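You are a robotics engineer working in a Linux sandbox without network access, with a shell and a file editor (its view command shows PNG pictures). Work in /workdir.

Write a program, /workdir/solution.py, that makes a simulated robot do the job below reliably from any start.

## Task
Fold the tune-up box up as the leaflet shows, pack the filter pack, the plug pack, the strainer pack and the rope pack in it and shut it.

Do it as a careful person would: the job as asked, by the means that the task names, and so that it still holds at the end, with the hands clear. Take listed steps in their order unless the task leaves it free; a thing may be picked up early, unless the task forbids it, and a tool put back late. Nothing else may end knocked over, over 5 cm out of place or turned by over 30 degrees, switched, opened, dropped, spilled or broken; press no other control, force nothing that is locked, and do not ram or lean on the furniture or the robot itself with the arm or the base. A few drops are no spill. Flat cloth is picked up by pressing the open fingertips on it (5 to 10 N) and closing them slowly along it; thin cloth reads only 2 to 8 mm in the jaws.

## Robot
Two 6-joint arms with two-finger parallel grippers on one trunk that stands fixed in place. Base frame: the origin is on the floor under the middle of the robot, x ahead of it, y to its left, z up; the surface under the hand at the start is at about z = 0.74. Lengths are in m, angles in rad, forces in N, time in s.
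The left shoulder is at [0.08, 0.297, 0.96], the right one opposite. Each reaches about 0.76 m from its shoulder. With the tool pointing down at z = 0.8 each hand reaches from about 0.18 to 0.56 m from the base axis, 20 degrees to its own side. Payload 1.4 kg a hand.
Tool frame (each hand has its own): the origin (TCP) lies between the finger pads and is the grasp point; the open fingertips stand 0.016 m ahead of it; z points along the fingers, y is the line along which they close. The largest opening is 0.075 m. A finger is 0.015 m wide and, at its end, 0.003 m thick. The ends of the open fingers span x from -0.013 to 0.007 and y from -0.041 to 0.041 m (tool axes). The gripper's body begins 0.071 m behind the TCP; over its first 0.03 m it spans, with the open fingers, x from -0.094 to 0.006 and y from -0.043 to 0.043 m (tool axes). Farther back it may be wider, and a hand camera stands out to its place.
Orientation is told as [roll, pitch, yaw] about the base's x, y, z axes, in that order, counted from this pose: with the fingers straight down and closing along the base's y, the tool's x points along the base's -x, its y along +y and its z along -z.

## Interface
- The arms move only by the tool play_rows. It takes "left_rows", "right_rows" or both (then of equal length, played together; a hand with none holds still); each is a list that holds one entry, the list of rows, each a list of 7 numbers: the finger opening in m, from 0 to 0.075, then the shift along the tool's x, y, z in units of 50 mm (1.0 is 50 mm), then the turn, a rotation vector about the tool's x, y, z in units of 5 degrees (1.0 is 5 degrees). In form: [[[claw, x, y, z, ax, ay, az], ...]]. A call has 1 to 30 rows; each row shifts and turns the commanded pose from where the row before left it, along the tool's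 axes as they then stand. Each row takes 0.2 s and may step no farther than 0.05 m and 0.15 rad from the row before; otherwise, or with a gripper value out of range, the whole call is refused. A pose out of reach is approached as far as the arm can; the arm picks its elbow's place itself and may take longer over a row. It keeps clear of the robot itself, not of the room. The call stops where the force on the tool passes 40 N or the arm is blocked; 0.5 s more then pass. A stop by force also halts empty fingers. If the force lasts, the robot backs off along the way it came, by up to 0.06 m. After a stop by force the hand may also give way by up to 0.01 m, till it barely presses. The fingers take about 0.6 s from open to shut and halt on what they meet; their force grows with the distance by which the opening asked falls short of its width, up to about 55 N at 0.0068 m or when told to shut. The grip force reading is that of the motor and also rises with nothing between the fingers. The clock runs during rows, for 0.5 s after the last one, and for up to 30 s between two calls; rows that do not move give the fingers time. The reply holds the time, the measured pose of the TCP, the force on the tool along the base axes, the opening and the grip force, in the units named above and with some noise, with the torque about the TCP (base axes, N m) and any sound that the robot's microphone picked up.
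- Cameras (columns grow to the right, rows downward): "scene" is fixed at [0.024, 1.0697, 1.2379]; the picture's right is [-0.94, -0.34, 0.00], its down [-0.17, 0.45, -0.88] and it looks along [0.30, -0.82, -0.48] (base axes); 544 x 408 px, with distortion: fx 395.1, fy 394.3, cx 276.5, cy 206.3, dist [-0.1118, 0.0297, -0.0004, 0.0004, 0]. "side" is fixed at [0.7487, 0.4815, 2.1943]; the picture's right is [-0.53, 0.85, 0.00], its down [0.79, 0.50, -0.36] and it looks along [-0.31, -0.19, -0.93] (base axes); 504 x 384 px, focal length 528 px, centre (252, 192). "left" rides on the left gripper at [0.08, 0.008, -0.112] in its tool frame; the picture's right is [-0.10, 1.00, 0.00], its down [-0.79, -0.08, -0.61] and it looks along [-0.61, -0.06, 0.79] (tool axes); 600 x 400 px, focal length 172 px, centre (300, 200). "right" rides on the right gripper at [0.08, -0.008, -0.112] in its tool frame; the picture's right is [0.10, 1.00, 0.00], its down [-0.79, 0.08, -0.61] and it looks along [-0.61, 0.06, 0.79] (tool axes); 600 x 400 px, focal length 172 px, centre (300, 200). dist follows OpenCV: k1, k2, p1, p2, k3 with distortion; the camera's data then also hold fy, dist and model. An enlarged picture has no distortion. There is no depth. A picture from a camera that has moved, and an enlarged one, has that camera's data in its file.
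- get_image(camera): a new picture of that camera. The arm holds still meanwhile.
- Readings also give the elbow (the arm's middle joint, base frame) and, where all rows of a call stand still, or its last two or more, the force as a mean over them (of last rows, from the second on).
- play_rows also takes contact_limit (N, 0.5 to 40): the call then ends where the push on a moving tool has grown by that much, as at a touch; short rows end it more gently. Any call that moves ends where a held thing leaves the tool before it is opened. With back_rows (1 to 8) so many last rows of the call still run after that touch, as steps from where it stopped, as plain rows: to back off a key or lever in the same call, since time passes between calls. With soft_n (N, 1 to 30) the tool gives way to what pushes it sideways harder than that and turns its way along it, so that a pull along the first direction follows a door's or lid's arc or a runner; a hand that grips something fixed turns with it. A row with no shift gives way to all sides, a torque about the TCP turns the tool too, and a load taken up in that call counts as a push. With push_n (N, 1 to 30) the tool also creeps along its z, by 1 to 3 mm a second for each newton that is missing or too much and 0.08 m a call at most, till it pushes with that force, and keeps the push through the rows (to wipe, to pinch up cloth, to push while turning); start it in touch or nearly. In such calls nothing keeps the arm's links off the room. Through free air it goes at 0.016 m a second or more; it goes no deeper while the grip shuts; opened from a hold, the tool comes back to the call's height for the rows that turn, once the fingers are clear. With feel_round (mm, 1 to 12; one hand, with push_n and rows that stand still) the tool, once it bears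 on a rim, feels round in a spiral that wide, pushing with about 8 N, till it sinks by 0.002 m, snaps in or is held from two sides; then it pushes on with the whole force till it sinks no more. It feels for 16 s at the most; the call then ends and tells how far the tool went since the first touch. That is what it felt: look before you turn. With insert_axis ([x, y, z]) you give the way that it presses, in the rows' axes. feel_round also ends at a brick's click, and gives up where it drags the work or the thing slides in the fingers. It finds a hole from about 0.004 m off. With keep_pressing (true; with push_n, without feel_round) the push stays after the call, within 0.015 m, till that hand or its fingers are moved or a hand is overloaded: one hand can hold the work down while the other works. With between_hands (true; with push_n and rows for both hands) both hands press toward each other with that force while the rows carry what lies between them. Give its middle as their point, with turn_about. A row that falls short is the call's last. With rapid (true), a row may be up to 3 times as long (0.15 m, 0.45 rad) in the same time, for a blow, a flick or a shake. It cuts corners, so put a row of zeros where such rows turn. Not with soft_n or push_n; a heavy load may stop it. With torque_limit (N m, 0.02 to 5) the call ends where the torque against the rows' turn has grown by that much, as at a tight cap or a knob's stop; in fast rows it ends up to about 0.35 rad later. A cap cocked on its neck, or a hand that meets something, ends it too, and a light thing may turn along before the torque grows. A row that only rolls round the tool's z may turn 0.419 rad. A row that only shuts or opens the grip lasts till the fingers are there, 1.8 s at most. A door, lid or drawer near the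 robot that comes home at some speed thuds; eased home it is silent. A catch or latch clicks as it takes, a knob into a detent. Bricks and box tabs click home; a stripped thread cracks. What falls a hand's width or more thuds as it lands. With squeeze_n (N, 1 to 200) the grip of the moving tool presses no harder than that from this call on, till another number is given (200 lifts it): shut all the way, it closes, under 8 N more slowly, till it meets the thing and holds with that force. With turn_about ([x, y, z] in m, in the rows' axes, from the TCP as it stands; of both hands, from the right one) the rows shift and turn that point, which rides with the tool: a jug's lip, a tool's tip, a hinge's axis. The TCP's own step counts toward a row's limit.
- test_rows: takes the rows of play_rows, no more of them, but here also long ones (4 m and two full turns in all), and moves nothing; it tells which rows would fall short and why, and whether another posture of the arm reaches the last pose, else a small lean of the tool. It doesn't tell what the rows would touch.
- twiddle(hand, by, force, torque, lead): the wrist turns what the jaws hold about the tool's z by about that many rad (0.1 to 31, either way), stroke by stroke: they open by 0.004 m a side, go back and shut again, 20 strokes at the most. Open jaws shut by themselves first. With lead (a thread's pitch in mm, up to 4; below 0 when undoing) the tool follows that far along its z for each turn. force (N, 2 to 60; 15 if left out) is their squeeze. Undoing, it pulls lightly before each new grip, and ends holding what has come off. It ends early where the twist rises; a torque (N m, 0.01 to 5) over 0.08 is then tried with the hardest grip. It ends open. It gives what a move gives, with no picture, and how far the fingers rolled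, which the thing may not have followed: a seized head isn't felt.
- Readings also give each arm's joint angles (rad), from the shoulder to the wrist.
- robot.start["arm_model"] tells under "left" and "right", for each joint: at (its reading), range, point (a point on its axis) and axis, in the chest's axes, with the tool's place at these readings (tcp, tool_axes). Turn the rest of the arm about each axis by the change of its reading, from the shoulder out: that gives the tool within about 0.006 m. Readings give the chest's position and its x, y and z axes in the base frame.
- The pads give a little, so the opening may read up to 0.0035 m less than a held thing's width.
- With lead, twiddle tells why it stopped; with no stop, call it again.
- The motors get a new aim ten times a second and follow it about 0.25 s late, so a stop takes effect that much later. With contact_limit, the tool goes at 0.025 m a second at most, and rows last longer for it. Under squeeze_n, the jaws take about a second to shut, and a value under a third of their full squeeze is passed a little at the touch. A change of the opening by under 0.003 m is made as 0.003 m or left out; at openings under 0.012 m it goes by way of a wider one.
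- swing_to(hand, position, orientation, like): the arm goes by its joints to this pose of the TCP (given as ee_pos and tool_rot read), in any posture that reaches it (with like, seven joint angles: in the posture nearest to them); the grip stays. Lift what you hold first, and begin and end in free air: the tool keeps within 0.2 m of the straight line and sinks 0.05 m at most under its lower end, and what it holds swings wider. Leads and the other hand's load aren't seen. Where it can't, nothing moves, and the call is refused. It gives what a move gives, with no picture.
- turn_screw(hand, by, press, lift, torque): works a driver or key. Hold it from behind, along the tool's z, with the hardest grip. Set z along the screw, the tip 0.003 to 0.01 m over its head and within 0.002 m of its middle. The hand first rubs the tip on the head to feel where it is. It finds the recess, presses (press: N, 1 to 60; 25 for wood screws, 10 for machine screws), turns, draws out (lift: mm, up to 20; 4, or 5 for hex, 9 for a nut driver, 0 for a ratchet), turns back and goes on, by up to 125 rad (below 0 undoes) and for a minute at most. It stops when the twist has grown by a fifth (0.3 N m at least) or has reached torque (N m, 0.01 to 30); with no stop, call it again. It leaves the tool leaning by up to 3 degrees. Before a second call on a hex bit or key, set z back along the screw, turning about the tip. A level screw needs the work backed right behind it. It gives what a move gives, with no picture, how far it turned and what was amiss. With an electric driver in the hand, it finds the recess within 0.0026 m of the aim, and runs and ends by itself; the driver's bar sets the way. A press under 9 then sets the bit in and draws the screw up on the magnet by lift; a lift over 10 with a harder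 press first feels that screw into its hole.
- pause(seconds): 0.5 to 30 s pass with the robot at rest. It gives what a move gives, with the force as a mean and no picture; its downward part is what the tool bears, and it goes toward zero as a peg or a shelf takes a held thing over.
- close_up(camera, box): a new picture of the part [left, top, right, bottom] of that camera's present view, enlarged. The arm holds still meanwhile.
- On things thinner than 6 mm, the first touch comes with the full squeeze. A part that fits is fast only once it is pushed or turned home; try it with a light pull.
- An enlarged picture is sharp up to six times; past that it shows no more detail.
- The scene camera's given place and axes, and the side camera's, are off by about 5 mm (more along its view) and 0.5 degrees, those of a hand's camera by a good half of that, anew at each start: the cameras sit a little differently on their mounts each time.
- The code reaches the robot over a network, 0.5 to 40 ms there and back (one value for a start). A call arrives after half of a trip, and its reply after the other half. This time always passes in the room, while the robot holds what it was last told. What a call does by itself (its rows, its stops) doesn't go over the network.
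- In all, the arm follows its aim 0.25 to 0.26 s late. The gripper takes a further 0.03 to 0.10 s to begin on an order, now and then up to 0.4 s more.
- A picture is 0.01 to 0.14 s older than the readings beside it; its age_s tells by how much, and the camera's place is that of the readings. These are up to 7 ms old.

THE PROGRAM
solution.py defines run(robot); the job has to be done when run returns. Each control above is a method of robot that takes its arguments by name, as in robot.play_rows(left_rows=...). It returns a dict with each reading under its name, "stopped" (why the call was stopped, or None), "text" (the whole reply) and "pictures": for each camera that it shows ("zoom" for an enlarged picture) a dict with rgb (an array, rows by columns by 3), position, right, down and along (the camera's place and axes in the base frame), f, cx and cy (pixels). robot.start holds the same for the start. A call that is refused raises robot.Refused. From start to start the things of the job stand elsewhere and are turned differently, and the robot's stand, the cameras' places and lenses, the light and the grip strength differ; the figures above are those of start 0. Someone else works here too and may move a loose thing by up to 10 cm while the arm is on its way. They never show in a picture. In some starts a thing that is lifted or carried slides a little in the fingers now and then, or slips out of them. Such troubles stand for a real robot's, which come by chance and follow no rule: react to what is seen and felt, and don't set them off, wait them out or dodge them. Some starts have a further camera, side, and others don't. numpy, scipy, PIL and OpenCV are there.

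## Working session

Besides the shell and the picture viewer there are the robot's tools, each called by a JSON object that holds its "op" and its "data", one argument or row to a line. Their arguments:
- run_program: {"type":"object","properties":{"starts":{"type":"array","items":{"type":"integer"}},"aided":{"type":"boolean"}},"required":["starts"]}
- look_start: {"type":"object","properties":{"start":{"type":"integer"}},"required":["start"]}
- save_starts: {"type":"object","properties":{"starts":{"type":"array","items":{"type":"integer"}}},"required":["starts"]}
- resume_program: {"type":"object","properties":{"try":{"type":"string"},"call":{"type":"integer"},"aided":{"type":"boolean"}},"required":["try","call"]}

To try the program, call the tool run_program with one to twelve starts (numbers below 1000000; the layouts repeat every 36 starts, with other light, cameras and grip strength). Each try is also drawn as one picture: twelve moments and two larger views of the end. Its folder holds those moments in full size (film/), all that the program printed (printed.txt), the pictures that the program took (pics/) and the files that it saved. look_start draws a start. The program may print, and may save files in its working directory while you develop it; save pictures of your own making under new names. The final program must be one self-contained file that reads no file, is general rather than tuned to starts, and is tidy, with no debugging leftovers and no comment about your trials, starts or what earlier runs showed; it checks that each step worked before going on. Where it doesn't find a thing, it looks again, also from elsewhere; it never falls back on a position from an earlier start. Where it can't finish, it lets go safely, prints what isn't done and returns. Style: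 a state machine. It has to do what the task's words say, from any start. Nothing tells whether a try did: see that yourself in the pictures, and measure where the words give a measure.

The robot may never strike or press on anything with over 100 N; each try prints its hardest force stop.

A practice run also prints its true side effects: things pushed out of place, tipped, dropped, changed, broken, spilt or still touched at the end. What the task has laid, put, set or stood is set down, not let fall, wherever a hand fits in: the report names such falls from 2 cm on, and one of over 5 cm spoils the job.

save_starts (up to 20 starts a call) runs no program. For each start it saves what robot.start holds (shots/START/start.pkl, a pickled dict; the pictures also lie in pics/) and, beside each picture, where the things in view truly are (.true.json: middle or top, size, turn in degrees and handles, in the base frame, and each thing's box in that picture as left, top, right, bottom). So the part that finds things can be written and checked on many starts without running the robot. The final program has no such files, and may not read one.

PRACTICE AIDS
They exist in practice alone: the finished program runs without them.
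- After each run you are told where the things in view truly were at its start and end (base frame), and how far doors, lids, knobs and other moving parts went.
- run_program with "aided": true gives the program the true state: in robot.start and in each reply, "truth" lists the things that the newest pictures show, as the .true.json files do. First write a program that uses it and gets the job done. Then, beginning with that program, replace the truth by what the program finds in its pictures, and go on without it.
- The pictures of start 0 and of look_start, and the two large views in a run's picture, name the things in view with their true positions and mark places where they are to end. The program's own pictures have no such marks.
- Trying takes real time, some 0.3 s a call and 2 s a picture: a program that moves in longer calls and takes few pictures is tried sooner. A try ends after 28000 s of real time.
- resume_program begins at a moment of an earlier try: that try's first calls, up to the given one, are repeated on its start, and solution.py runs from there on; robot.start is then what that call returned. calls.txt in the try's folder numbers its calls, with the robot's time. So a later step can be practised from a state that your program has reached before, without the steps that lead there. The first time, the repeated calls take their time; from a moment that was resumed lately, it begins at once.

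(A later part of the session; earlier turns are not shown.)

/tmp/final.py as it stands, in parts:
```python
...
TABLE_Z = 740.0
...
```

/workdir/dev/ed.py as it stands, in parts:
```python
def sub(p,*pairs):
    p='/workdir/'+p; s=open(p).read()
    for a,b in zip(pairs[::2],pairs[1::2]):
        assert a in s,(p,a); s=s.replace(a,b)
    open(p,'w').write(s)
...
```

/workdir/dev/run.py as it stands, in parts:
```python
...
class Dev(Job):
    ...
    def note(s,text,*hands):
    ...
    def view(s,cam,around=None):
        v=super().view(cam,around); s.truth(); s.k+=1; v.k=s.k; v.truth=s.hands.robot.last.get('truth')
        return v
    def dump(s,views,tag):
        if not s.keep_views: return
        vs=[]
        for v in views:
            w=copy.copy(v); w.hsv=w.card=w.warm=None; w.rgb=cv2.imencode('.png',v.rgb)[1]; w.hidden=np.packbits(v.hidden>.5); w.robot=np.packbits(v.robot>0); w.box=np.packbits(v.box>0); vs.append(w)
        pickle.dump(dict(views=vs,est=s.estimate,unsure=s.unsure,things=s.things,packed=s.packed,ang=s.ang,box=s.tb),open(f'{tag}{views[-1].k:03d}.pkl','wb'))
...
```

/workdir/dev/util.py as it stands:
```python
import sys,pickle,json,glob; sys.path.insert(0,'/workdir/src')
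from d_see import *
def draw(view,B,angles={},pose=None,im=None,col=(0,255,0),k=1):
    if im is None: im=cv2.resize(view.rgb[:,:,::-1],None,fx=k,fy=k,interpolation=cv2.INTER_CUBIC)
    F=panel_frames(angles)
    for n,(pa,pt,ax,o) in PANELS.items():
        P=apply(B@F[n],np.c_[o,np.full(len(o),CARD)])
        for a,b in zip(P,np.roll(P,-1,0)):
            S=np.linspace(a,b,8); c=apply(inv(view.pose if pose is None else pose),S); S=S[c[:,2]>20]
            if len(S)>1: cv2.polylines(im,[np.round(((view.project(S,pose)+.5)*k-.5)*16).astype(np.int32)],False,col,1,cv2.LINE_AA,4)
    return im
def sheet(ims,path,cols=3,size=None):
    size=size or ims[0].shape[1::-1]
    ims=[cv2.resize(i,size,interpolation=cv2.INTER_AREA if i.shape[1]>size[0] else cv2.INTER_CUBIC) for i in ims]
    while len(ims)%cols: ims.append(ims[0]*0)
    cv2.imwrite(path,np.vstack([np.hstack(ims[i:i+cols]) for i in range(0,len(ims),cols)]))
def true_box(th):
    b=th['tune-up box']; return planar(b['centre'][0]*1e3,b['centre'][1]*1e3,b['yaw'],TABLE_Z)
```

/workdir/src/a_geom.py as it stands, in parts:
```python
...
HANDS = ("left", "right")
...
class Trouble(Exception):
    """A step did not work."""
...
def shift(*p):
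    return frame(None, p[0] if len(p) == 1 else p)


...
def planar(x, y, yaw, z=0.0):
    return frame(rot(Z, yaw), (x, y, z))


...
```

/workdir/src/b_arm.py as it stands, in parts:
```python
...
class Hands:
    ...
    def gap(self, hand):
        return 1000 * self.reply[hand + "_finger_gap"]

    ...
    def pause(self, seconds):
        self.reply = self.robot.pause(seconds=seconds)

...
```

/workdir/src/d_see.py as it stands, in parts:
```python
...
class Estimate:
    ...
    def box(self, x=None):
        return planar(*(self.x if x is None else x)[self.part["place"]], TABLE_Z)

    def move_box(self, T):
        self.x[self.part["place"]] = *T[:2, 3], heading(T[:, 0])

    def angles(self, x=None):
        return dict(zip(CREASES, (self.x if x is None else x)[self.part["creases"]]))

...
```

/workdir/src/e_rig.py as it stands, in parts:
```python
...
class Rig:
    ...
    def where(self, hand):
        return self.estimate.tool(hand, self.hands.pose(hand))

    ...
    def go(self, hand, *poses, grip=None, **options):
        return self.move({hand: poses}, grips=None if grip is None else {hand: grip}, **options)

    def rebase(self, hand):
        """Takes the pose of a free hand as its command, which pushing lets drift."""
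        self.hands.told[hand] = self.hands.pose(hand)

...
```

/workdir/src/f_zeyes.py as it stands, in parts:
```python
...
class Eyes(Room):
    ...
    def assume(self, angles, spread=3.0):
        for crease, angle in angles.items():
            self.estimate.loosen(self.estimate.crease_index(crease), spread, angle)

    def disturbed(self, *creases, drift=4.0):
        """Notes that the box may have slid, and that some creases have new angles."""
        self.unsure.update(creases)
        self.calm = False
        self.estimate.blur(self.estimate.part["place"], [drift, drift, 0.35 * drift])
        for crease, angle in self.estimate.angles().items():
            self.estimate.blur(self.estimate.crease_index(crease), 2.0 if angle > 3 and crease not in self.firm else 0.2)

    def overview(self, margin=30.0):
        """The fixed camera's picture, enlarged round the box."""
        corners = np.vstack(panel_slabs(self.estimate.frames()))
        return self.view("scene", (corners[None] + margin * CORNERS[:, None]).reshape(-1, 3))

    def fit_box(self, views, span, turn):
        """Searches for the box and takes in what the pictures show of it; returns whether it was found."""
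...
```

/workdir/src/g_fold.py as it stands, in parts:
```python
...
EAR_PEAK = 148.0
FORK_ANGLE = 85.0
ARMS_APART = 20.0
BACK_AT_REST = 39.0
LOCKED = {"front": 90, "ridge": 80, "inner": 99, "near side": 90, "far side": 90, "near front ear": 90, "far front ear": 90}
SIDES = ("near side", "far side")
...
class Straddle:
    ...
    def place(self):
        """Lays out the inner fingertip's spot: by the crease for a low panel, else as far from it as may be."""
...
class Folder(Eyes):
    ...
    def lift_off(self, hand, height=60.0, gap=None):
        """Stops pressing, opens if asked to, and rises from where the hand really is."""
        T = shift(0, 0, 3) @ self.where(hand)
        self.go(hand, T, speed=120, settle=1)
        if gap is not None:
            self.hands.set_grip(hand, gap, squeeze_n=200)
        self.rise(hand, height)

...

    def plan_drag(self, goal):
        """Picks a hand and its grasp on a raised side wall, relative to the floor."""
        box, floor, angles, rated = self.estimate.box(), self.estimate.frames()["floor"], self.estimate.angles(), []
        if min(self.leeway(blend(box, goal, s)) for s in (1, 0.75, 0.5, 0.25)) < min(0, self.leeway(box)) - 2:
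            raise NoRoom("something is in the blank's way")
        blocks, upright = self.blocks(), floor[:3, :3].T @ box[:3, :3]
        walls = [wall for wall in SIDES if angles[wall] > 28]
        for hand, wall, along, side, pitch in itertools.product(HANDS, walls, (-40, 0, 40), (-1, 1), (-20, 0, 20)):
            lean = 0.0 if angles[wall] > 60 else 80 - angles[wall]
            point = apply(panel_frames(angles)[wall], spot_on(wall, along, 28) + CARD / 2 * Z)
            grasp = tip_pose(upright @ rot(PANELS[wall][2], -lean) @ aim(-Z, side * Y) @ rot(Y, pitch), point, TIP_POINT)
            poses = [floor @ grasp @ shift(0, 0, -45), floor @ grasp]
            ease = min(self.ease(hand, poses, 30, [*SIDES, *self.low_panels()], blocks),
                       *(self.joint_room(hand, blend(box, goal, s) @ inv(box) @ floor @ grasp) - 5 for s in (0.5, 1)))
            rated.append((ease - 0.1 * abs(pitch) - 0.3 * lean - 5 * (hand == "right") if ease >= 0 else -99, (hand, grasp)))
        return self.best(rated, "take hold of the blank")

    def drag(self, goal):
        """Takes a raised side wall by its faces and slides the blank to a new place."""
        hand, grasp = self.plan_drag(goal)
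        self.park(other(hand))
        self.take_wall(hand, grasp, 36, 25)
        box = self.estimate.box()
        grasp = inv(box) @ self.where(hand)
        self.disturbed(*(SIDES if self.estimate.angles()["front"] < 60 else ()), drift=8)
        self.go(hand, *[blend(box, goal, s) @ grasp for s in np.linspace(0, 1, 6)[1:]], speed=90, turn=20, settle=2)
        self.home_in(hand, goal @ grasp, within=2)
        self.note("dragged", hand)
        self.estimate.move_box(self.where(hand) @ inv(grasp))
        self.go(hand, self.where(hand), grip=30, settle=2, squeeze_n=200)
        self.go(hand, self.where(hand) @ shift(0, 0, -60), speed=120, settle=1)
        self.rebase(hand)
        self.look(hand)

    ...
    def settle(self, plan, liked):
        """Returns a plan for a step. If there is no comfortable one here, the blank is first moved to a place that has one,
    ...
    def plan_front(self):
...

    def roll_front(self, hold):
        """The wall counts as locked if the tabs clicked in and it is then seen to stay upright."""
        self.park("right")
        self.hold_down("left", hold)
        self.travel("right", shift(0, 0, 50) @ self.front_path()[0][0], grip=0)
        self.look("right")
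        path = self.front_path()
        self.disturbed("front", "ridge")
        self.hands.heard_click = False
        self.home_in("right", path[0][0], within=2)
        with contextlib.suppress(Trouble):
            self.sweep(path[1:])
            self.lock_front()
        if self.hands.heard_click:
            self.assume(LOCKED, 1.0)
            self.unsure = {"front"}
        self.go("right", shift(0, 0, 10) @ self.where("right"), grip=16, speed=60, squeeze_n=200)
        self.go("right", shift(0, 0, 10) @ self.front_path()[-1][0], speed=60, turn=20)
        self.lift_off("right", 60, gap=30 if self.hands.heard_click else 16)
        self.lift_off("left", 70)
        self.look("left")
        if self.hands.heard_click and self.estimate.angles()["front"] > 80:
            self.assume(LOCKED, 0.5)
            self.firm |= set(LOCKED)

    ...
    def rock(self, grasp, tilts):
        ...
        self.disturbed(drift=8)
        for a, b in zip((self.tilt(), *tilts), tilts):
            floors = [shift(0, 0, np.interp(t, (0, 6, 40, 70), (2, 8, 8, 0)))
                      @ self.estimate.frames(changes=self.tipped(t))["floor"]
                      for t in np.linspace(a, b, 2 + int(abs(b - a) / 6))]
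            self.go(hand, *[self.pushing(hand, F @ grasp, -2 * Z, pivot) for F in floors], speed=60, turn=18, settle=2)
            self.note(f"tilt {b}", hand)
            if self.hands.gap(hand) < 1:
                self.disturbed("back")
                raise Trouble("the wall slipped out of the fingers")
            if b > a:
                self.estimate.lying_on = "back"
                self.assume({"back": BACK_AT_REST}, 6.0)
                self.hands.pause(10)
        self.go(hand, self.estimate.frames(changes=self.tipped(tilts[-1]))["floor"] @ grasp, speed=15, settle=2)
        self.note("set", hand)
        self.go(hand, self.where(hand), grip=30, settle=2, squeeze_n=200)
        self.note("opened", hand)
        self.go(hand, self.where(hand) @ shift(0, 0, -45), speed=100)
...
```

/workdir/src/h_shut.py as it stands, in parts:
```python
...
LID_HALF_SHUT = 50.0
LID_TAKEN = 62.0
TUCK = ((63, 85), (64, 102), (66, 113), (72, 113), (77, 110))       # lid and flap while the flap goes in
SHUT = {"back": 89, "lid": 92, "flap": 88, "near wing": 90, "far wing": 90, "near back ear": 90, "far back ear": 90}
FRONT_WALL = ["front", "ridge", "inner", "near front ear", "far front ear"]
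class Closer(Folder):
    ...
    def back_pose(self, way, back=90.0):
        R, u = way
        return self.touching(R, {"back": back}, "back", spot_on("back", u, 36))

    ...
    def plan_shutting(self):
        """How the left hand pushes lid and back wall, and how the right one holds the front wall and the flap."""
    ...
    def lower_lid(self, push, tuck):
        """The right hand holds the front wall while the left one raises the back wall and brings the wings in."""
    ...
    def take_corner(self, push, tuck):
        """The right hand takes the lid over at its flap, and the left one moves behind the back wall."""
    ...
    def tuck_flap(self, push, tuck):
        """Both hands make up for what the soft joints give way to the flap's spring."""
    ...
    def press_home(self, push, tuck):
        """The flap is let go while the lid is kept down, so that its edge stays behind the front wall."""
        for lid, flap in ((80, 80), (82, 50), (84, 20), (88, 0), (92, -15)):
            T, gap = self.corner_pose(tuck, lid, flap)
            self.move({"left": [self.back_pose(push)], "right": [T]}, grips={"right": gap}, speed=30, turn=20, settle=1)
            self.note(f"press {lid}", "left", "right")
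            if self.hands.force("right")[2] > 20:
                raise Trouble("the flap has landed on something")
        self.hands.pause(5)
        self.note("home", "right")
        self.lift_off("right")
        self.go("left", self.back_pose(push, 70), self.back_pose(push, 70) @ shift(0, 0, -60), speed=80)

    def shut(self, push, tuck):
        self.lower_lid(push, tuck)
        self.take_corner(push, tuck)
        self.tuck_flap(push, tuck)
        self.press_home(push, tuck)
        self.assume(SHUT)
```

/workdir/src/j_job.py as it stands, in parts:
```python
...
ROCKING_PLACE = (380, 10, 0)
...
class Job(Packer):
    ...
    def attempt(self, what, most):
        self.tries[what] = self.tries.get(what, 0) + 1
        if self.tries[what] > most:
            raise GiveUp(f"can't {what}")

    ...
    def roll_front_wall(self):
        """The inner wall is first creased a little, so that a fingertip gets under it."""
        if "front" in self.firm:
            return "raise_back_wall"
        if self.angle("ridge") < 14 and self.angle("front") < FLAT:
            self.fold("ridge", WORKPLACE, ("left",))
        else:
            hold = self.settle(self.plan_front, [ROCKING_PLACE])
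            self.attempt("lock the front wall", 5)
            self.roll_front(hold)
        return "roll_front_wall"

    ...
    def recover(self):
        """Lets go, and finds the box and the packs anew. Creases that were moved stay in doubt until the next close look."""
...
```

View /workdir/view/a.png

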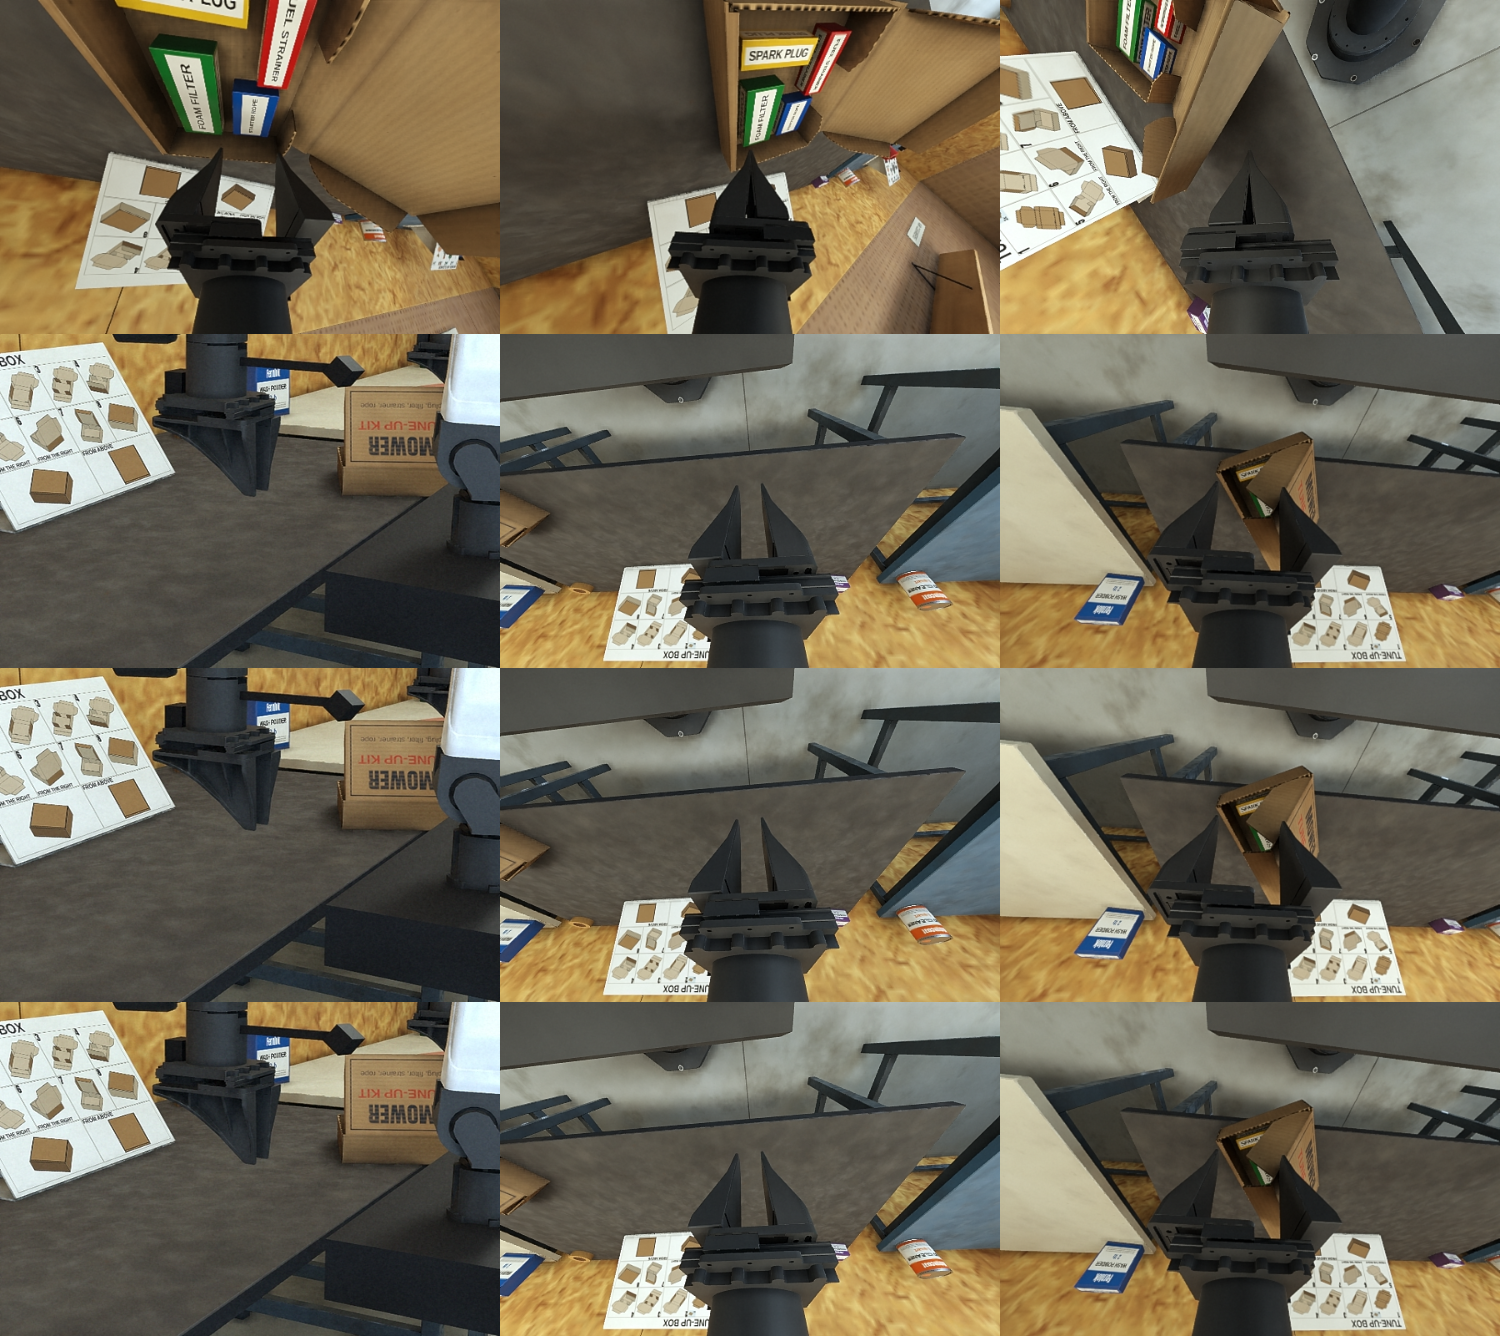

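```bash
cd /workdir; cat dev/ed.py; python3 - <<'E'
import sys; sys.path.insert(0,'dev')
from ed import sub
sub('src/h_shut.py','''        self.note("home", "right")
        self.lift_off("right")
        self.go("left", self.back_pose(push, 70), self.back_pose(push, 70) @ shift(0, 0, -60), speed=80)

    def shut(self, push, tuck):
        self.lower_lid(push, tuck)
        self.take_corner(push, tuck)
        self.tuck_flap(push, tuck)
        self.press_home(push, tuck)
        self.assume(SHUT)''','''        self.note("home", "right")

    def leave_lid(self, push):
        """The right hand rises higher than the lid could spring after it, since it would else draw the box along."""
        self.lift_off("right", TABLE_Z + ABOVE_LID - self.where("right")[2, 3])
        self.go("left", self.back_pose(push, 70), self.back_pose(push, 70) @ shift(0, 0, -60), speed=80)

    def shut(self, push, tuck):
        self.lower_lid(push, tuck)
        self.take_corner(push, tuck)
        try:
            self.tuck_flap(push, tuck)
            self.press_home(push, tuck)
        finally:
            self.leave_lid(push)
        self.assume(SHUT)''')
sub('src/h_shut.py','LID_TAKEN = 62.0\n','LID_TAKEN = 62.0\nABOVE_LID = 260.0\n')
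sub('src/g_fold.py','''    def plan_drag(self, goal):''','''    def plan_drag(self, goal, walls=SIDES):''')
sub('src/g_fold.py','walls = [wall for wall in SIDES if angles[wall] > 28]','walls = [wall for wall in walls if angles[wall] > 28]')
sub('src/g_fold.py','''    def drag(self, goal):
        """Takes a raised side wall by its faces and slides the blank to a new place."""
        hand, grasp = self.plan_drag(goal)''','''    def drag(self, goal, walls=SIDES):
        """Takes a raised side wall by its faces and slides the blank to a new place."""
        hand, grasp = self.plan_drag(goal, walls)''')
sub('src/g_fold.py','''    def roll_front(self, hold):''','''    def straighten_sides(self):
        """A side wall that leans out lifts its ear into the inner wall's way; pinched upright, it stays steeper."""
        for side in SIDES:
            if self.estimate.angles()[side] < SIDE_STEEP_ENOUGH:
                with contextlib.suppress(NoRoom):
                    self.drag(self.estimate.box(), [side])

    def roll_front(self, hold):''')
sub('src/g_fold.py','FORK_ANGLE = 85.0\n','FORK_ANGLE = 85.0\nSIDE_STEEP_ENOUGH = 79.0\n')
sub('src/g_fold.py','self.disturbed("front", "ridge")\n        self.hands.heard_click = False','self.disturbed("front", "ridge", *SIDES)\n        self.hands.heard_click = False')
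sub('src/j_job.py','''            hold = self.settle(self.plan_front, [ROCKING_PLACE])
            self.attempt("lock the front wall", 5)
            self.roll_front(hold)''','''            self.settle(self.plan_front, [ROCKING_PLACE])
            self.attempt("lock the front wall", 5)
            self.straighten_sides()
            self.roll_front(self.plan_front())''')
sub('src/f_zeyes.py','''                self.disturbed("back")
        raise Trouble("the box is not to be made out")''','''                self.disturbed("back")
        if not self.fit_box([self.view(camera) for camera in ("scene", *HANDS)], 330, 50):
            raise Trouble("the box is not to be made out")''')
E
cat runs/129_start104/calls.txt | awk 'NR>=400 && NR<=620 {printf "%s:%s:%s ", $1,$2,substr($4,1,1)}'; grep -n "== roll" runs/130_start104/log.txt; sed -n '/def best_shift/,/^def locate/p' src/d_see.py
```

```text
def sub(p,*pairs):
    p='/workdir/'+p; s=open(p).read()
    for a,b in zip(pairs[::2],pairs[1::2]):
        assert a in s,(p,a); s=s.replace(a,b)
    open(p,'w').write(s)
def cut(p,a,b,new):
    p='/workdir/'+p; s=open(p).read(); i=s.index(a); j=s.index(b,i) if b else len(s); open(p,'w').write(s[:i]+new+s[j:])
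400:631.4:p 401:632.6:p 402:636.6:p 403:636.6:g 404:642.0:p 405:650.5:p 406:652.9:p 407:653.8:p 408:654.9:p 409:656.5:p 410:656.5:g 411:656.6:c 412:662.6:p 413:667.6:p 414:667.7:g 415:670.0:p 416:671.3:p 417:672.3:p 418:673.4:p 419:674.5:p 420:675.7:p 421:679.7:p 422:679.7:g 423:684.1:p 424:692.6:p 425:694.8:p 426:695.9:p 427:697.1:p 428:698.6:p 429:698.7:g 430:698.8:c 431:706.5:p 432:708.7:p 433:708.8:g 434:710.5:p 435:711.7:p 436:712.6:p 437:713.6:p 438:714.5:p 439:715.5:p 440:721.5:p 441:721.5:g 442:726.7:p 443:735.2:p 444:737.6:p 445:738.5:p 446:740.1:p 447:740.1:g 448:740.2:c 449:748.9:p 450:753.8:p 451:753.8:g 452:755.6:p 453:756.8:p 454:757.7:p 455:758.9:p 456:762.6:p 457:762.7:g 458:767.4:p 459:776.0:p 460:778.1:p 461:779.1:p 462:780.6:p 463:780.6:g 464:780.7:c 465:785.3:p 466:792.1:p 467:793.2:p 468:793.3:g 469:794.5:p 470:796.0:p 471:797.0:p 472:798.1:p 473:799.5:p 474:800.4:p 475:801.4:p 476:802.3:p 477:803.2:p 478:804.2:p 479:805.1:p 480:806.1:p 481:807.0:p 482:808.0:p 483:808.9:p 484:809.9:p 485:810.8:p 486:817.0:p 487:818.2:p 488:819.7:p 489:820.7:p 490:822.3:p 491:823.2:p 492:824.2:p 493:825.3:p 494:830.9:p 495:833.8:p 496:835.0:p 497:835.9:p 498:838.3:p 499:838.3:g 500:838.4:c 501:851.7:p 502:851.7:g 503:851.9:c 504:853.6:p 505:854.6:p 506:857.6:p 507:859.6:p 508:860.5:p 509:861.7:p 510:863.0:p 511:863.1:g 512:863.1:c 513:870.7:p 514:870.7:g 515:872.5:p 516:873.6:p 517:874.6:p 518:875.5:p 519:878.1:p 520:878.1:g 521:879.9:p 522:880.8:p 523:882.0:p 524:883.1:p 525:884.5:p 526:885.8:p 527:887.2:p 528:888.5:p 529:889.9:p 530:891.0:p 531:892.4:p 532:893.5:p 533:894.7:p 534:895.8:p 535:897.0:p 536:898.2:p 537:899.1:p 538:900.2:p 539:903.2:p 540:904.2:p 541:905.3:p 542:906.3:p 543:907.2:p 544:908.4:p 545:909.3:p 546:910.3:p 547:911.4:p 548:912.2:p 549:913.5:p 550:914.6:p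 551:916.4:p 552:917.3:p 553:918.2:p 554:919.6:p 555:920.5:p 556:922.3:p 557:922.3:g 558:922.4:c 559:927.8:p 560:930.0:p 561:930.0:g 562:931.8:p 563:932.9:p 564:933.9:p 565:934.8:p 566:936.1:p 567:938.5:p 568:938.6:g 569:938.9:c 570:940.6:p 571:941.6:p 572:942.7:p 573:943.9:p 574:945.2:p 575:946.6:p 576:947.9:p 577:949.3:p 578:950.6:p 579:951.8:p 580:953.1:p 581:954.3:p 582:955.4:p 583:956.6:p 584:957.5:p 585:958.6:p 586:961.0:p 587:962.0:p 588:964.5:p 589:965.7:p 590:966.6:p 591:967.6:p 592:968.5:p 593:969.5:p 594:971.3:p 595:972.3:p 596:973.2:p 597:975.1:p 598:976.0:p 599:977.0:p 600:978.7:p 601:979.6:p 602:980.6:p 603:982.3:p 604:983.1:p 605:983.9:p 606:985.6:p 607:986.6:p 608:987.5:p 609:988.9:p 610:990.0:p 611:991.8:p 612:991.8:g 613:991.9:c 614:996.6:p 615:997.8:p 616:997.8:g 617:999.6:p 618:1000.5:p 619:1001.7:p 620:1002.6:p 355:[429] 726s == roll_front_wall
382:[463] 782s == roll_front_wall
438:[520] 869s == roll_front_wall
def best_shift(sightings, pivot, spans, steps):
    """The move (x, y, yaw) on the table that puts most of a thing's colour inside its contour and least outside.

    A sighting is a view, the colour's likeness in it, and the pairs of points inside and outside the contour."""
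    xs, ys, yaws = (step * np.arange(-math.ceil(span / step), math.ceil(span / step) + 1) for span, step in zip(spans, steps))
    shifts = cuboid(xs, ys, (0,))
    scores = np.zeros((len(yaws), len(shifts)))
    for view, likeness, pairs in sightings:
        for row, yaw in zip(scores, yaws if len(pairs[0]) else ()):
            pixels = [view.project(apply(turn_about(pivot, Z, yaw), points) + shifts[:, None]) for points in pairs]
            clear = np.all([view.holds(p) & (sample(view.hidden, p) < 0.1) for p in pixels], axis=0)
            row += np.sum(clear * (sample(likeness, pixels[0]) - sample(likeness, pixels[1]) - 0.3), axis=1)
    scores -= 0.05 * (np.linalg.norm(shifts, axis=1) + 3 * np.abs(yaws)[:, None]) * 100 / max(100, spans[0])
    i, j = np.unravel_index(scores.argmax(), scores.shape)
    return np.array([*shifts[j, :2], yaws[i]]), scores.max()


def locate(sightings_at, place, span, turn):
```

```bash
cd /workdir; python3 - <<'E'
import sys; sys.path.insert(0,'dev')
from ed import sub
sub('src/j_job.py','''            self.settle(self.plan_front, [ROCKING_PLACE])
            self.attempt("lock the front wall", 5)
            self.straighten_sides()
            self.roll_front(self.plan_front())''','''            hold = self.settle(self.plan_front, [ROCKING_PLACE])
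            self.attempt("lock the front wall", 5)
            self.straighten_sides()
            self.roll_front(hold)''')
E
cat > solution.py <<'E'
import sys; sys.path.insert(0,'/workdir/dev')
from run import *
def adopt(R):
    for h in HANDS: R.rebase(h); R.hands.grip[h]=R.hands.gap(h)
    R.ang={}
    for c in ('scene','left','right'): R.view(c)
    b=R.tb; R.estimate.move_box(planar(b['centre'][0]*1e3,b['centre'][1]*1e3,b['yaw'],TABLE_Z))
    R.note('adopted','left','right')
def roll(R):
    adopt(R)
    R.assume({k:R.ang[k] for k in ('front','ridge','inner') if k in R.ang})
    R.disturbed('front','ridge',*SIDES); R.recover()
def shut(R):
    ways=R.plan_shutting(); adopt(R)
    R.dump([R.view('right'),R.view('left'),R.view('scene'),R.overview()],'x')
    R.assume({"back": 90, "lid": LID_HALF_SHUT}); R.disturbed("back","lid","flap")
    R.leave_lid(ways[0]); R.view('scene'); R.note('left','left','right'); R.recover()
def run(robot):
    if 'left_ee_pos' not in robot.start: robot.start=robot.pause(seconds=0.5)
    t=robot.start['time']
    if t>1300: go(robot,resume=('132_start201',917),tweak=shut,stop_at=lambda R:R.tries.get("get over the troubles",0)>2)
    else: go(robot,resume=('132_start204',470) if t<900 else ('130_start104',463),tweak=roll,stop_at=lambda R:R.state=='raise_back_wall' or R.tries.get("lock the front wall",0)>=2 and 'front' not in R.firm)
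E
```

```text
(no output)
```

{"op": "resume_program", "data": {
  "try": "131_start204",
  "call": 488,
  "aided": true
}}

```text
start 204: the program ran to its end; ended at 910 s after 69 calls; force stops 2, the hardest at 42 N; side effects: none; picture: runs/133_start204/film.png
truly, at the start (base frame, m): tune-up box middle [0.481, 0.108, 0.741], turned 16.0 degrees; filter pack middle [0.257, 0.05, 0.753], turned 6.0 degrees; tune-up box inside top [0.48, 0.11, 0.743], turned 16.0 degrees; plug pack middle [0.332, -0.136, 0.752], turned -16.0 degrees; strainer pack middle [0.432, -0.168, 0.754], turned -71.0 degrees; rope pack middle [0.636, -0.144, 0.752], turned 87.0 degrees; tune-up box left back ear middle [0.332, 0.184, 0.741], turned to 0.0 degrees (shut 90.0, open 0.0); tune-up box left side middle [0.362, 0.075, 0.741], turned to 0.0 degrees (shut 90.0, open 0.0); tune-up box left front ear middle [0.392, -0.033, 0.741], turned to -0.0 degrees (shut 90.0, open 0.0); tune-up box left lid wing middle [0.312, 0.295, 0.741], turned to 0.0 degrees (shut 90.0, open 0.0); tune-up box back wall middle [0.45, 0.217, 0.741], turned to -0.0 degrees (shut 90.0, open 0.0); tune-up box inner wall middle [0.527, -0.058, 0.741], turned to -0.0 degrees (shut 90.0, open 0.0); tune-up box wall top middle [0.519, -0.03, 0.741], turned to -0.0 degrees (shut 90.0, open 0.0); tune-up box lid middle [0.421, 0.322, 0.741], turned to 0.0 degrees (shut 90.0, open 0.0); tune-up box front wall middle [0.511, -0.001, 0.741], turned to -0.0 degrees (shut 90.0, open 0.0); tune-up box lid flap middle [0.394, 0.421, 0.741], turned to 0.0 degrees (shut 90.0, open 0.0)
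truly, at the end (base frame, m): tune-up box middle [0.371, 0.054, 0.742], turned -5.0 degrees; filter pack middle [0.498, -0.355, 0.753], turned 90.0 degrees; tune-up box inside top [0.371, 0.055, 0.743], turned -5.0 degrees; plug pack middle [0.379, -0.404, 0.752], turned 0.0 degrees; strainer pack middle [0.264, -0.405, 0.754], turned -180.0 degrees; rope pack middle [0.602, -0.379, 0.752], turned 1.0 degrees; tune-up box wall top middle [0.363, -0.03, 0.795], turned to 81.9 degrees (shut 90.0, open 0.0); tune-up box inner wall middle [0.364, -0.026, 0.769], turned to 97.3 degrees (shut 90.0, open 0.0); tune-up box front wall middle [0.363, -0.033, 0.768], turned to 89.5 degrees (shut 90.0, open 0.0); tune-up box left front ear middle [0.296, -0.023, 0.769], turned to 89.6 degrees (shut 90.0, open 0.0); tune-up box left back ear middle [0.312, 0.145, 0.769], turned to 84.8 degrees (shut 90.0, open 0.0); tune-up box right front ear middle [0.431, -0.036, 0.769], turned to 89.6 degrees (shut 90.0, open 0.0); tune-up box left side middle [0.275, 0.063, 0.768], turned to 88.9 degrees (shut 90.0, open 0.0); tune-up box back wall middle [0.382, 0.166, 0.741], turned to -0.0 degrees (shut 90.0, open 0.0); tune-up box right back ear middle [0.447, 0.134, 0.769], turned to 81.3 degrees (shut 90.0, open 0.0); tune-up box right side middle [0.468, 0.044, 0.768], turned to 88.9 degrees (shut 90.0, open 0.0)
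truly, parts that move: tune-up box left back ear turns from 90 (shut) to 0 (open) degrees: 0 at the start, 0 to 144.2 on the way, 84.8 at the end; tune-up box left side turns from 90 (shut) to 0 (open) degrees: 0 at the start, 0 to 130.5 on the way, 88.9 at the end; tune-up box left front ear turns from 90 (shut) to 0 (open) degrees: -0 at the start, -0 to 136.5 on the way, 89.6 at the end; tune-up box left lid wing turns from 90 (shut) to 0 (open) degrees: 0 at the start, 0 to 0 on the way, 0 at the end; tune-up box back wall turns from 90 (shut) to 0 (open) degrees: -0 at the start, -0.2 to 0.3 on the way, -0 at the end; tune-up box inner wall turns from 90 (shut) to 0 (open) degrees: -0 at the start, -0.1 to 121.5 on the way, 97.3 at the end; tune-up box wall top turns from 90 (shut) to 0 (open) degrees: -0 at the start, -0 to 81.9 on the way, 81.9 at the end; tune-up box lid turns from 90 (shut) to 0 (open) degrees: 0 at the start, -0.1 to 0 on the way, -0 at the end
END raise_back_wall 539
```

```bash
cd /workdir; d=$(ls -dt runs/*/ | head -1); echo $d; cut -c1-200 $d/log.txt | grep -v "sight\|off by"
```

```text
runs/133_start204/
[473] 828s adopted {R=5 I=59 nS=77 nBE=85 fBE=82} <moved 0,0,0> | l -159,321,176 F=1,1,0 g=22.0/0N | r -93,-461,178 F=2,0,0 g=38.0/0N
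[473] 828s RECOVER 
[476] 828s fit s+l+r 130 0.84 d=-4,3,0
[476] 828s    v118 at 381,61,-5 F=38 R=36/5 I=35/59 nS=78/77 fS=83
[480] 828s == roll_front_wall
[480] 828s best roll the front wall over: 3.6
[480] 828s best take hold of the blank: 15.0
[483] 837s fit l+s 24 0.94 d=0,-1,0 {F=53 nFE=81 fS=80}
[483] 837s    v124 at 380,61,-5 F=48/53 R=33/5 I=34/59 nS=77/77 fS=80/80
[486] 843s gripped {nS=89 nFE=87} <moved -5,1,0> | l -102,41,28 F=0,-3,-1 g=2.4/25N
[488] 846s dragged | l -101,41,28 F=-3,1,3 g=2.4/24N
[492] 848s fit l+s 24 0.95 d=-6,0,0 {nS=77 nFE=81}
[492] 848s    v126 at 376,61,-5 R=32/5 I=35/59 nS=77/77 fS=80/80
[494] 856s fit l 0 0.95 d=-1,0,0 {fFE=88}
[494] 856s    v127 at 374,61,-4 R=32/5 I=35/59
[498] 860s touched 3 | l -31,55,6 F=0,1,8 g=0.0/38N
[499] 862s pressed | l -31,58,5 F=2,-1,12 g=0.0/38N
[499] 862s hold | l -31,58,5 F=2,-1,12 g=0.0/38N
[501] 865s fit r 0 0.96 d=0,-1,0
[501] 865s    v128 at 374,61,-5 R=32/5 I=35/59
[504] 869s sweep 0 -39,-103,4 | r -39,-190,4 F=-1,0,1 g=0.0/43N
[505] 870s sweep -2 -40,-97,19 | r -40,-184,19 F=1,0,-1 g=0.0/43N
[506] 871s sweep -4 -39,-87,39 | r -39,-174,39 F=1,0,-3 g=0.0/43N
[507] 872s sweep -4 -39,-73,61 | r -39,-163,58 F=2,0,0 g=10.0/0N
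[508] 874s sweep -4 -39,-43,84 | r -39,-142,75 F=2,0,1 g=30.0/0N
[509] 875s sweep -4 -39,-11,95 {F=56} | r -39,-117,81 F=1,0,0 g=48.0/0N
[510] 876s sweep -3 -40,17,92 {F=68 I=66 nFE=83} | r -40,-93,76 F=-2,-2,1 g=56.0/0N
[511] 878s sweep -1 -40,32,76 {F=71 R=8 I=84} | r -40,-81,61 F=-2,-2,1 g=60.0/0N
[512] 879s sweep 0 -40,45,65 {F=82 I=85 nFE=100} | r -40,-70,53 F=2,1,5 g=60.2/2N
[514] 882s sweep -2 -41,44,56 {F=91 nS=80 nFE=106 fFE=94} | r -41,-69,48 F=0,3,8 g=54.8/2N
[515] 884s sweep -4 -42,43,52 {I=88 nS=81 fFE=98} | r -42,-67,47 F=0,2,19 g=47.8/6N
[516] 885s sweep -9 -44,38,47 {R=6 I=94} | r -45,-69,44 F=1,1,25 g=45.8/15N
[517] 886s sweep -10 -45,33,42 {I=96 nS=83 fFE=96} | r -45,-71,40 F=3,4,26 g=44.8/16N
[518] 887s sweep -10 -45,25,39 {I=99} | r -45,-72,38 F=2,4,28 g=44.4/16N
[519] 888s shut {R=23 I=119 nFE=90 fS=85 fFE=90} <moved -1,-10,1> | r -42,-86,27 F=-1,3,12 g=30.0/16N
[523] 894s down 0 {R=53 I=121 nS=88 fS=88} <moved -7,1,-1> | r -55,-91,23 F=0,-2,10 g=11.6/5N
[524] 895s down 4 | r -56,-91,23 F=-1,-2,16 g=11.6/4N
[525] 896s work {R=56 I=119} | r -57,-92,22 F=2,0,21 g=11.6/4N
[526] 897s work {R=59} | r -58,-93,21 F=1,1,20 g=8.6/26N
[527] 898s work {R=69 I=107} | r -58,-92,18 F=3,0,24 g=12.6/0N
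[528] 899s work | r -58,-93,18 F=3,0,26 g=12.6/0N
[529] 900s work {R=71 I=109} | r -59,-93,17 F=0,-1,26 g=8.8/37N
[530] 901s work {R=82 I=98} | r -59,-94,15 F=0,0,27 g=12.8/0N heard=click, click
[539] 910s fit l+s 24 0.97 d=-8,-5,-1 <moved -1,4,0>
[539] 910s    v130 at 367,56,-5 F=89/90
[539] 910s == roll_front_wall
[539] 910s END raise_back_wall
```

```bash
cd /workdir; for r in 132_start201 132_start204 130_start102 130_start101 128_start77 121_start53 121_start56; do echo == $r; awk '/== turn_ears/{exit} {print}' runs/$r/log.txt | grep -B4 -A4 " held" | grep -v "fit \|touched\|==" | cut -c1-130; done | head -120
```

```text
== 132_start201
[77] 139s    p44 filter off by -13,1 -1
[80] 145s took filter | r -91,-320,7 F=0,0,0 g=50.8/11N
[81] 146s best set it down: 5.0
[83] 151s held filter 1,0,-8 0,0,0 3.6 0.64
[85] 155s    !! stopped in row 2 (right hand): the force changed by as much as was asked; the  | r -114,-522,8 F=2,-1,0 g=50.8/11N
[86] 156s tried | r -115,-522,7 F=3,-2,10 g=50.8/11N
[86] 156s down filter 1.0 | r -115,-522,7 F=3,-2,10 g=50.8/11N
[89] 158s sight r filter 327,-482,89 m0.6 p1.00 g1.2
--
[91] 164s    p47 plug off by -12,-1 -1
[95] 171s took plug | r 26,-266,9 F=-3,0,0 g=24.4/14N
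[96] 172s best set it down: 5.0
[98] 176s held plug 0,0,-5 0,0,0 1.1 0.53
[100] 180s    !! stopped in row 2 (right hand): the force changed by as much as was asked; the  | r -31,-518,10 F=1,0,2 g=24.4/14N
[101] 180s tried | r -31,-518,8 F=-3,1,7 g=24.4/14N
[101] 180s down plug -3.9 | r -31,-518,8 F=-3,1,7 g=24.4/14N
[104] 183s sight r plug 411,-482,90 m1.0 p0.64 g1.2
--
[224] 364s pressed | l -102,54,4 F=-1,0,14 g=74.9/0N
[225] 366s roll 18 {nS=85} | l -89,53,13 F=-1,0,16 g=52.5/0N
[226] 367s roll 35.0 {nS=116} | l -76,54,14 F=-1,1,15 g=33.7/0N
[227] 368s roll 35.0 {nS=130} | l -73,54,11 F=-4,-2,13 g=21.1/3N
[228] 379s held {nS=134} | l -77,56,9 F=-3,-1,8 g=12.2/3N
[229] 381s roll 12 {nS=79} | l -110,55,14 F=0,0,8 g=67.7/0N
[232] 383s    v65 at 451,35,-2 nS=77/79
--
[370] 571s pressed | l 106,58,2 F=0,-1,17 g=74.2/0N
[371] 573s roll 18 {fS=81} | l 88,58,9 F=-1,1,19 g=47.5/1N
[372] 574s roll 35.0 {fS=114} | l 76,59,10 F=-3,0,18 g=28.7/0N
[373] 576s roll 35.0 {fS=128} | l 73,58,7 F=3,-1,11 g=14.5/4N
[374] 586s held {fS=130} | l 73,58,7 F=4,-1,9 g=12.2/4N
[375] 589s roll 12 {fS=77} | l 106,59,12 F=-3,1,10 g=67.7/0N
[378] 590s    v91 at 410,48,-1 fS=76/77
== 132_start204
[65] 114s    p40 strainer off by -7,-3 -1
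[68] 120s took strainer | r -123,-264,9 F=0,0,1 g=29.6/8N
[69] 122s best set it down: 5.0
[71] 128s held strainer 2,0,-2 0,0,0 0.5 0.50
[73] 131s    !! stopped in row 2 (right hand): the force changed by as much as was asked; the  | r -361,-437,8 F=0,0,-2 g=29.6/8N
[74] 132s tried | r -359,-439,7 F=-1,1,1 g=29.6/7N
[75] 133s    !! stopped in row 1 (right hand): the force changed by as much as was asked; the  | r -360,-438,5 F=0,0,-1 g=29.6/8N
[76] 134s tried | r -359,-438,2 F=-1,2,2 g=29.6/8N
--
[95] 157s    p50 plug off by -6,3 0
[99] 164s took plug | r -209,-141,6 F=1,1,1 g=24.4/14N
[100] 165s best set it down: 5.0
[102] 169s held plug 1,-2,-1 0,0,0 0.9 0.53
[104] 173s    !! stopped in row 2 (right hand): the force changed by as much as was asked; the  | r -222,-472,3 F=2,0,1 g=24.4/14N
[105] 174s tried | r -222,-471,2 F=-2,1,9 g=24.4/14N
[105] 174s down plug -3.7 | r -222,-471,2 F=-2,1,9 g=24.4/14N
[108] 177s sight r plug 392,-406,179 m1.3 p0.69 g1.2
--
[111] 181s    p54 filter off by -7,3 -0
[114] 187s took filter | r -239,8,10 F=0,0,2 g=51.2/8N
[115] 188s best set it down: 1.0
[118] 196s held filter -1,0,-3 0,0,0 0.3 0.53
[120] 200s    !! stopped in row 3 (right hand): the force changed by as much as was asked; the  | r -97,-462,4 F=-2,1,0 g=51.2/8N
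[121] 201s tried | r -97,-462,3 F=3,1,6 g=51.2/7N
[121] 201s down filter -8.4 | r -97,-462,3 F=3,1,6 g=51.2/7N
[124] 203s sight r filter 510,-358,89 m1.3 p0.81 g1.2
--
[138] 235s    p60 rope off by -6,-4 1
[141] 242s took rope | r -63,-292,9 F=0,0,1 g=49.0/12N
[142] 243s best set it down: 5.0
[144] 248s held rope 3,-2,-6 0,0,0 0.6 0.47
[147] 252s    !! stopped in row 2 (right hand): the force changed by as much as was asked; the  | r -7,-506,6 F=-1,-1,1 g=49.0/12N
[148] 253s tried | r -6,-506,5 F=-2,1,6 g=49.0/11N
[148] 253s down rope -8.7 | r -6,-506,5 F=-2,1,6 g=49.0/11N
[151] 256s sight r rope 607,-380,1 m2.3 p1.00 g1.1
--
[234] 369s pressed | l -102,59,4 F=0,-1,17 g=75.0/0N
[235] 371s roll 18 {nS=94} | l -84,59,11 F=-2,-1,18 g=43.8/0N
[236] 373s roll 35.0 {nS=118} | l -75,58,14 F=-1,0,13 g=31.4/0N
[237] 374s roll 35.0 {nS=131} | l -73,60,10 F=-4,0,12 g=17.6/2N
[238] 385s held {nS=127} <moved 7,3,0> | l -72,61,9 F=-3,0,11 g=12.4/2N
[239] 387s roll 12 {nS=73} | l -104,61,14 F=1,-1,11 g=67.8/0N
[242] 388s    v75 at 479,113,15 nS=72/73
--
[338] 520s pressed | l 101,58,2 F=2,-2,17 g=74.6/0N
[339] 522s roll 18 {fS=86} <moved 2,0,0> | l 86,59,9 F=0,-2,19 g=49.4/0N
[340] 523s roll 35.0 {fS=115} | l 76,60,11 F=-5,-2,22 g=33.8/0N
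[341] 525s roll 35.0 {fS=134} | l 74,59,7 F=1,-1,13 g=16.6/3N
[342] 535s held | l 74,60,7 F=2,-1,12 g=14.4/4N
[343] 538s roll 12 {fS=80} | l 106,60,10 F=-3,0,12 g=68.0/0N
[346] 539s    v90 at 399,52,-1 fS=79/80
--
[353] 550s pressed | l -92,58,4 F=-3,1,21 g=74.8/0N
[354] 552s roll 18 {nS=100} | l -76,57,12 F=1,0,22 g=48.4/0N
[355] 553s roll 35.0 {nS=118} | l -68,57,16 F=2,0,19 g=41.6/0N
[356] 555s roll 35.0 {nS=136 nFE=-2 nBE=-2} | l -66,58,13 F=2,-1,16 g=24.4/3N
[357] 565s held {nS=137 nFE=-4 nBE=-4} | l -72,59,13 F=-4,0,12 g=13.2/4N
[358] 568s roll 12 {nS=82 nFE=-1 nBE=-1} | l -102,58,14 F=2,-1,8 g=67.6/0N
[361] 570s    v93 at 399,52,-1 nS=81/82
== 130_start102
[49] 78s    p30 plug off by 11,0 1
[52] 84s took plug | r 98,-459,9 F=0,0,2 g=24.4/15N
[53] 86s best set it down: 5.0
[55] 92s held plug 2,0,-6 0,0,0 1.0 0.50
[57] 96s    !! stopped in row 2 (right hand): the force changed by as much as was asked; the  | r 63,-768,12 F=-1,-1,0 g=24.4/14N
[58] 97s tried | r 63,-768,11 F=-2,1,10 g=24.4/14N
[58] 97s down plug -2.5 | r 63,-768,11 F=-2,1,10 g=24.4/14N
[61] 99s sight r plug 330,-406,180 m1.2 p0.67 g1.2
--
[83] 126s    p44 filter off by 16,-3 1
[87] 133s took filter | r 34,-564,6 F=0,1,-1 g=50.8/12N
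[88] 135s best set it down: 5.0
[90] 138s held filter 1,0,-6 0,0,0 0.4 0.56
[92] 142s    !! stopped in row 3 (right hand): the force changed by as much as was asked; the  | r 218,-733,1 F=-1,1,2 g=50.8/11N
[93] 143s tried | r 217,-733,0 F=2,0,7 g=50.8/12N
[93] 143s down filter -10.2 | r 217,-733,0 F=2,0,7 g=50.8/12N
[96] 146s sight r filter 489,-405,-0 m2.2 p0.89 g1.2
--
[99] 150s    p48 rope off by 10,-6 0
[103] 157s took rope | r 154,-292,9 F=0,0,0 g=48.8/10N
[104] 159s best set it down: 4.0
[106] 164s held rope 4,1,-9 0,0,0 0.6 0.50
[108] 168s    !! stopped in row 3 (right hand): the force changed by as much as was asked; the  | r 329,-660,6 F=0,0,1 g=48.8/10N
[109] 169s tried | r 331,-660,4 F=-2,-1,5 g=48.8/10N
[109] 169s down rope -11.8 | r 331,-660,4 F=-2,-1,5 g=48.8/10N
```

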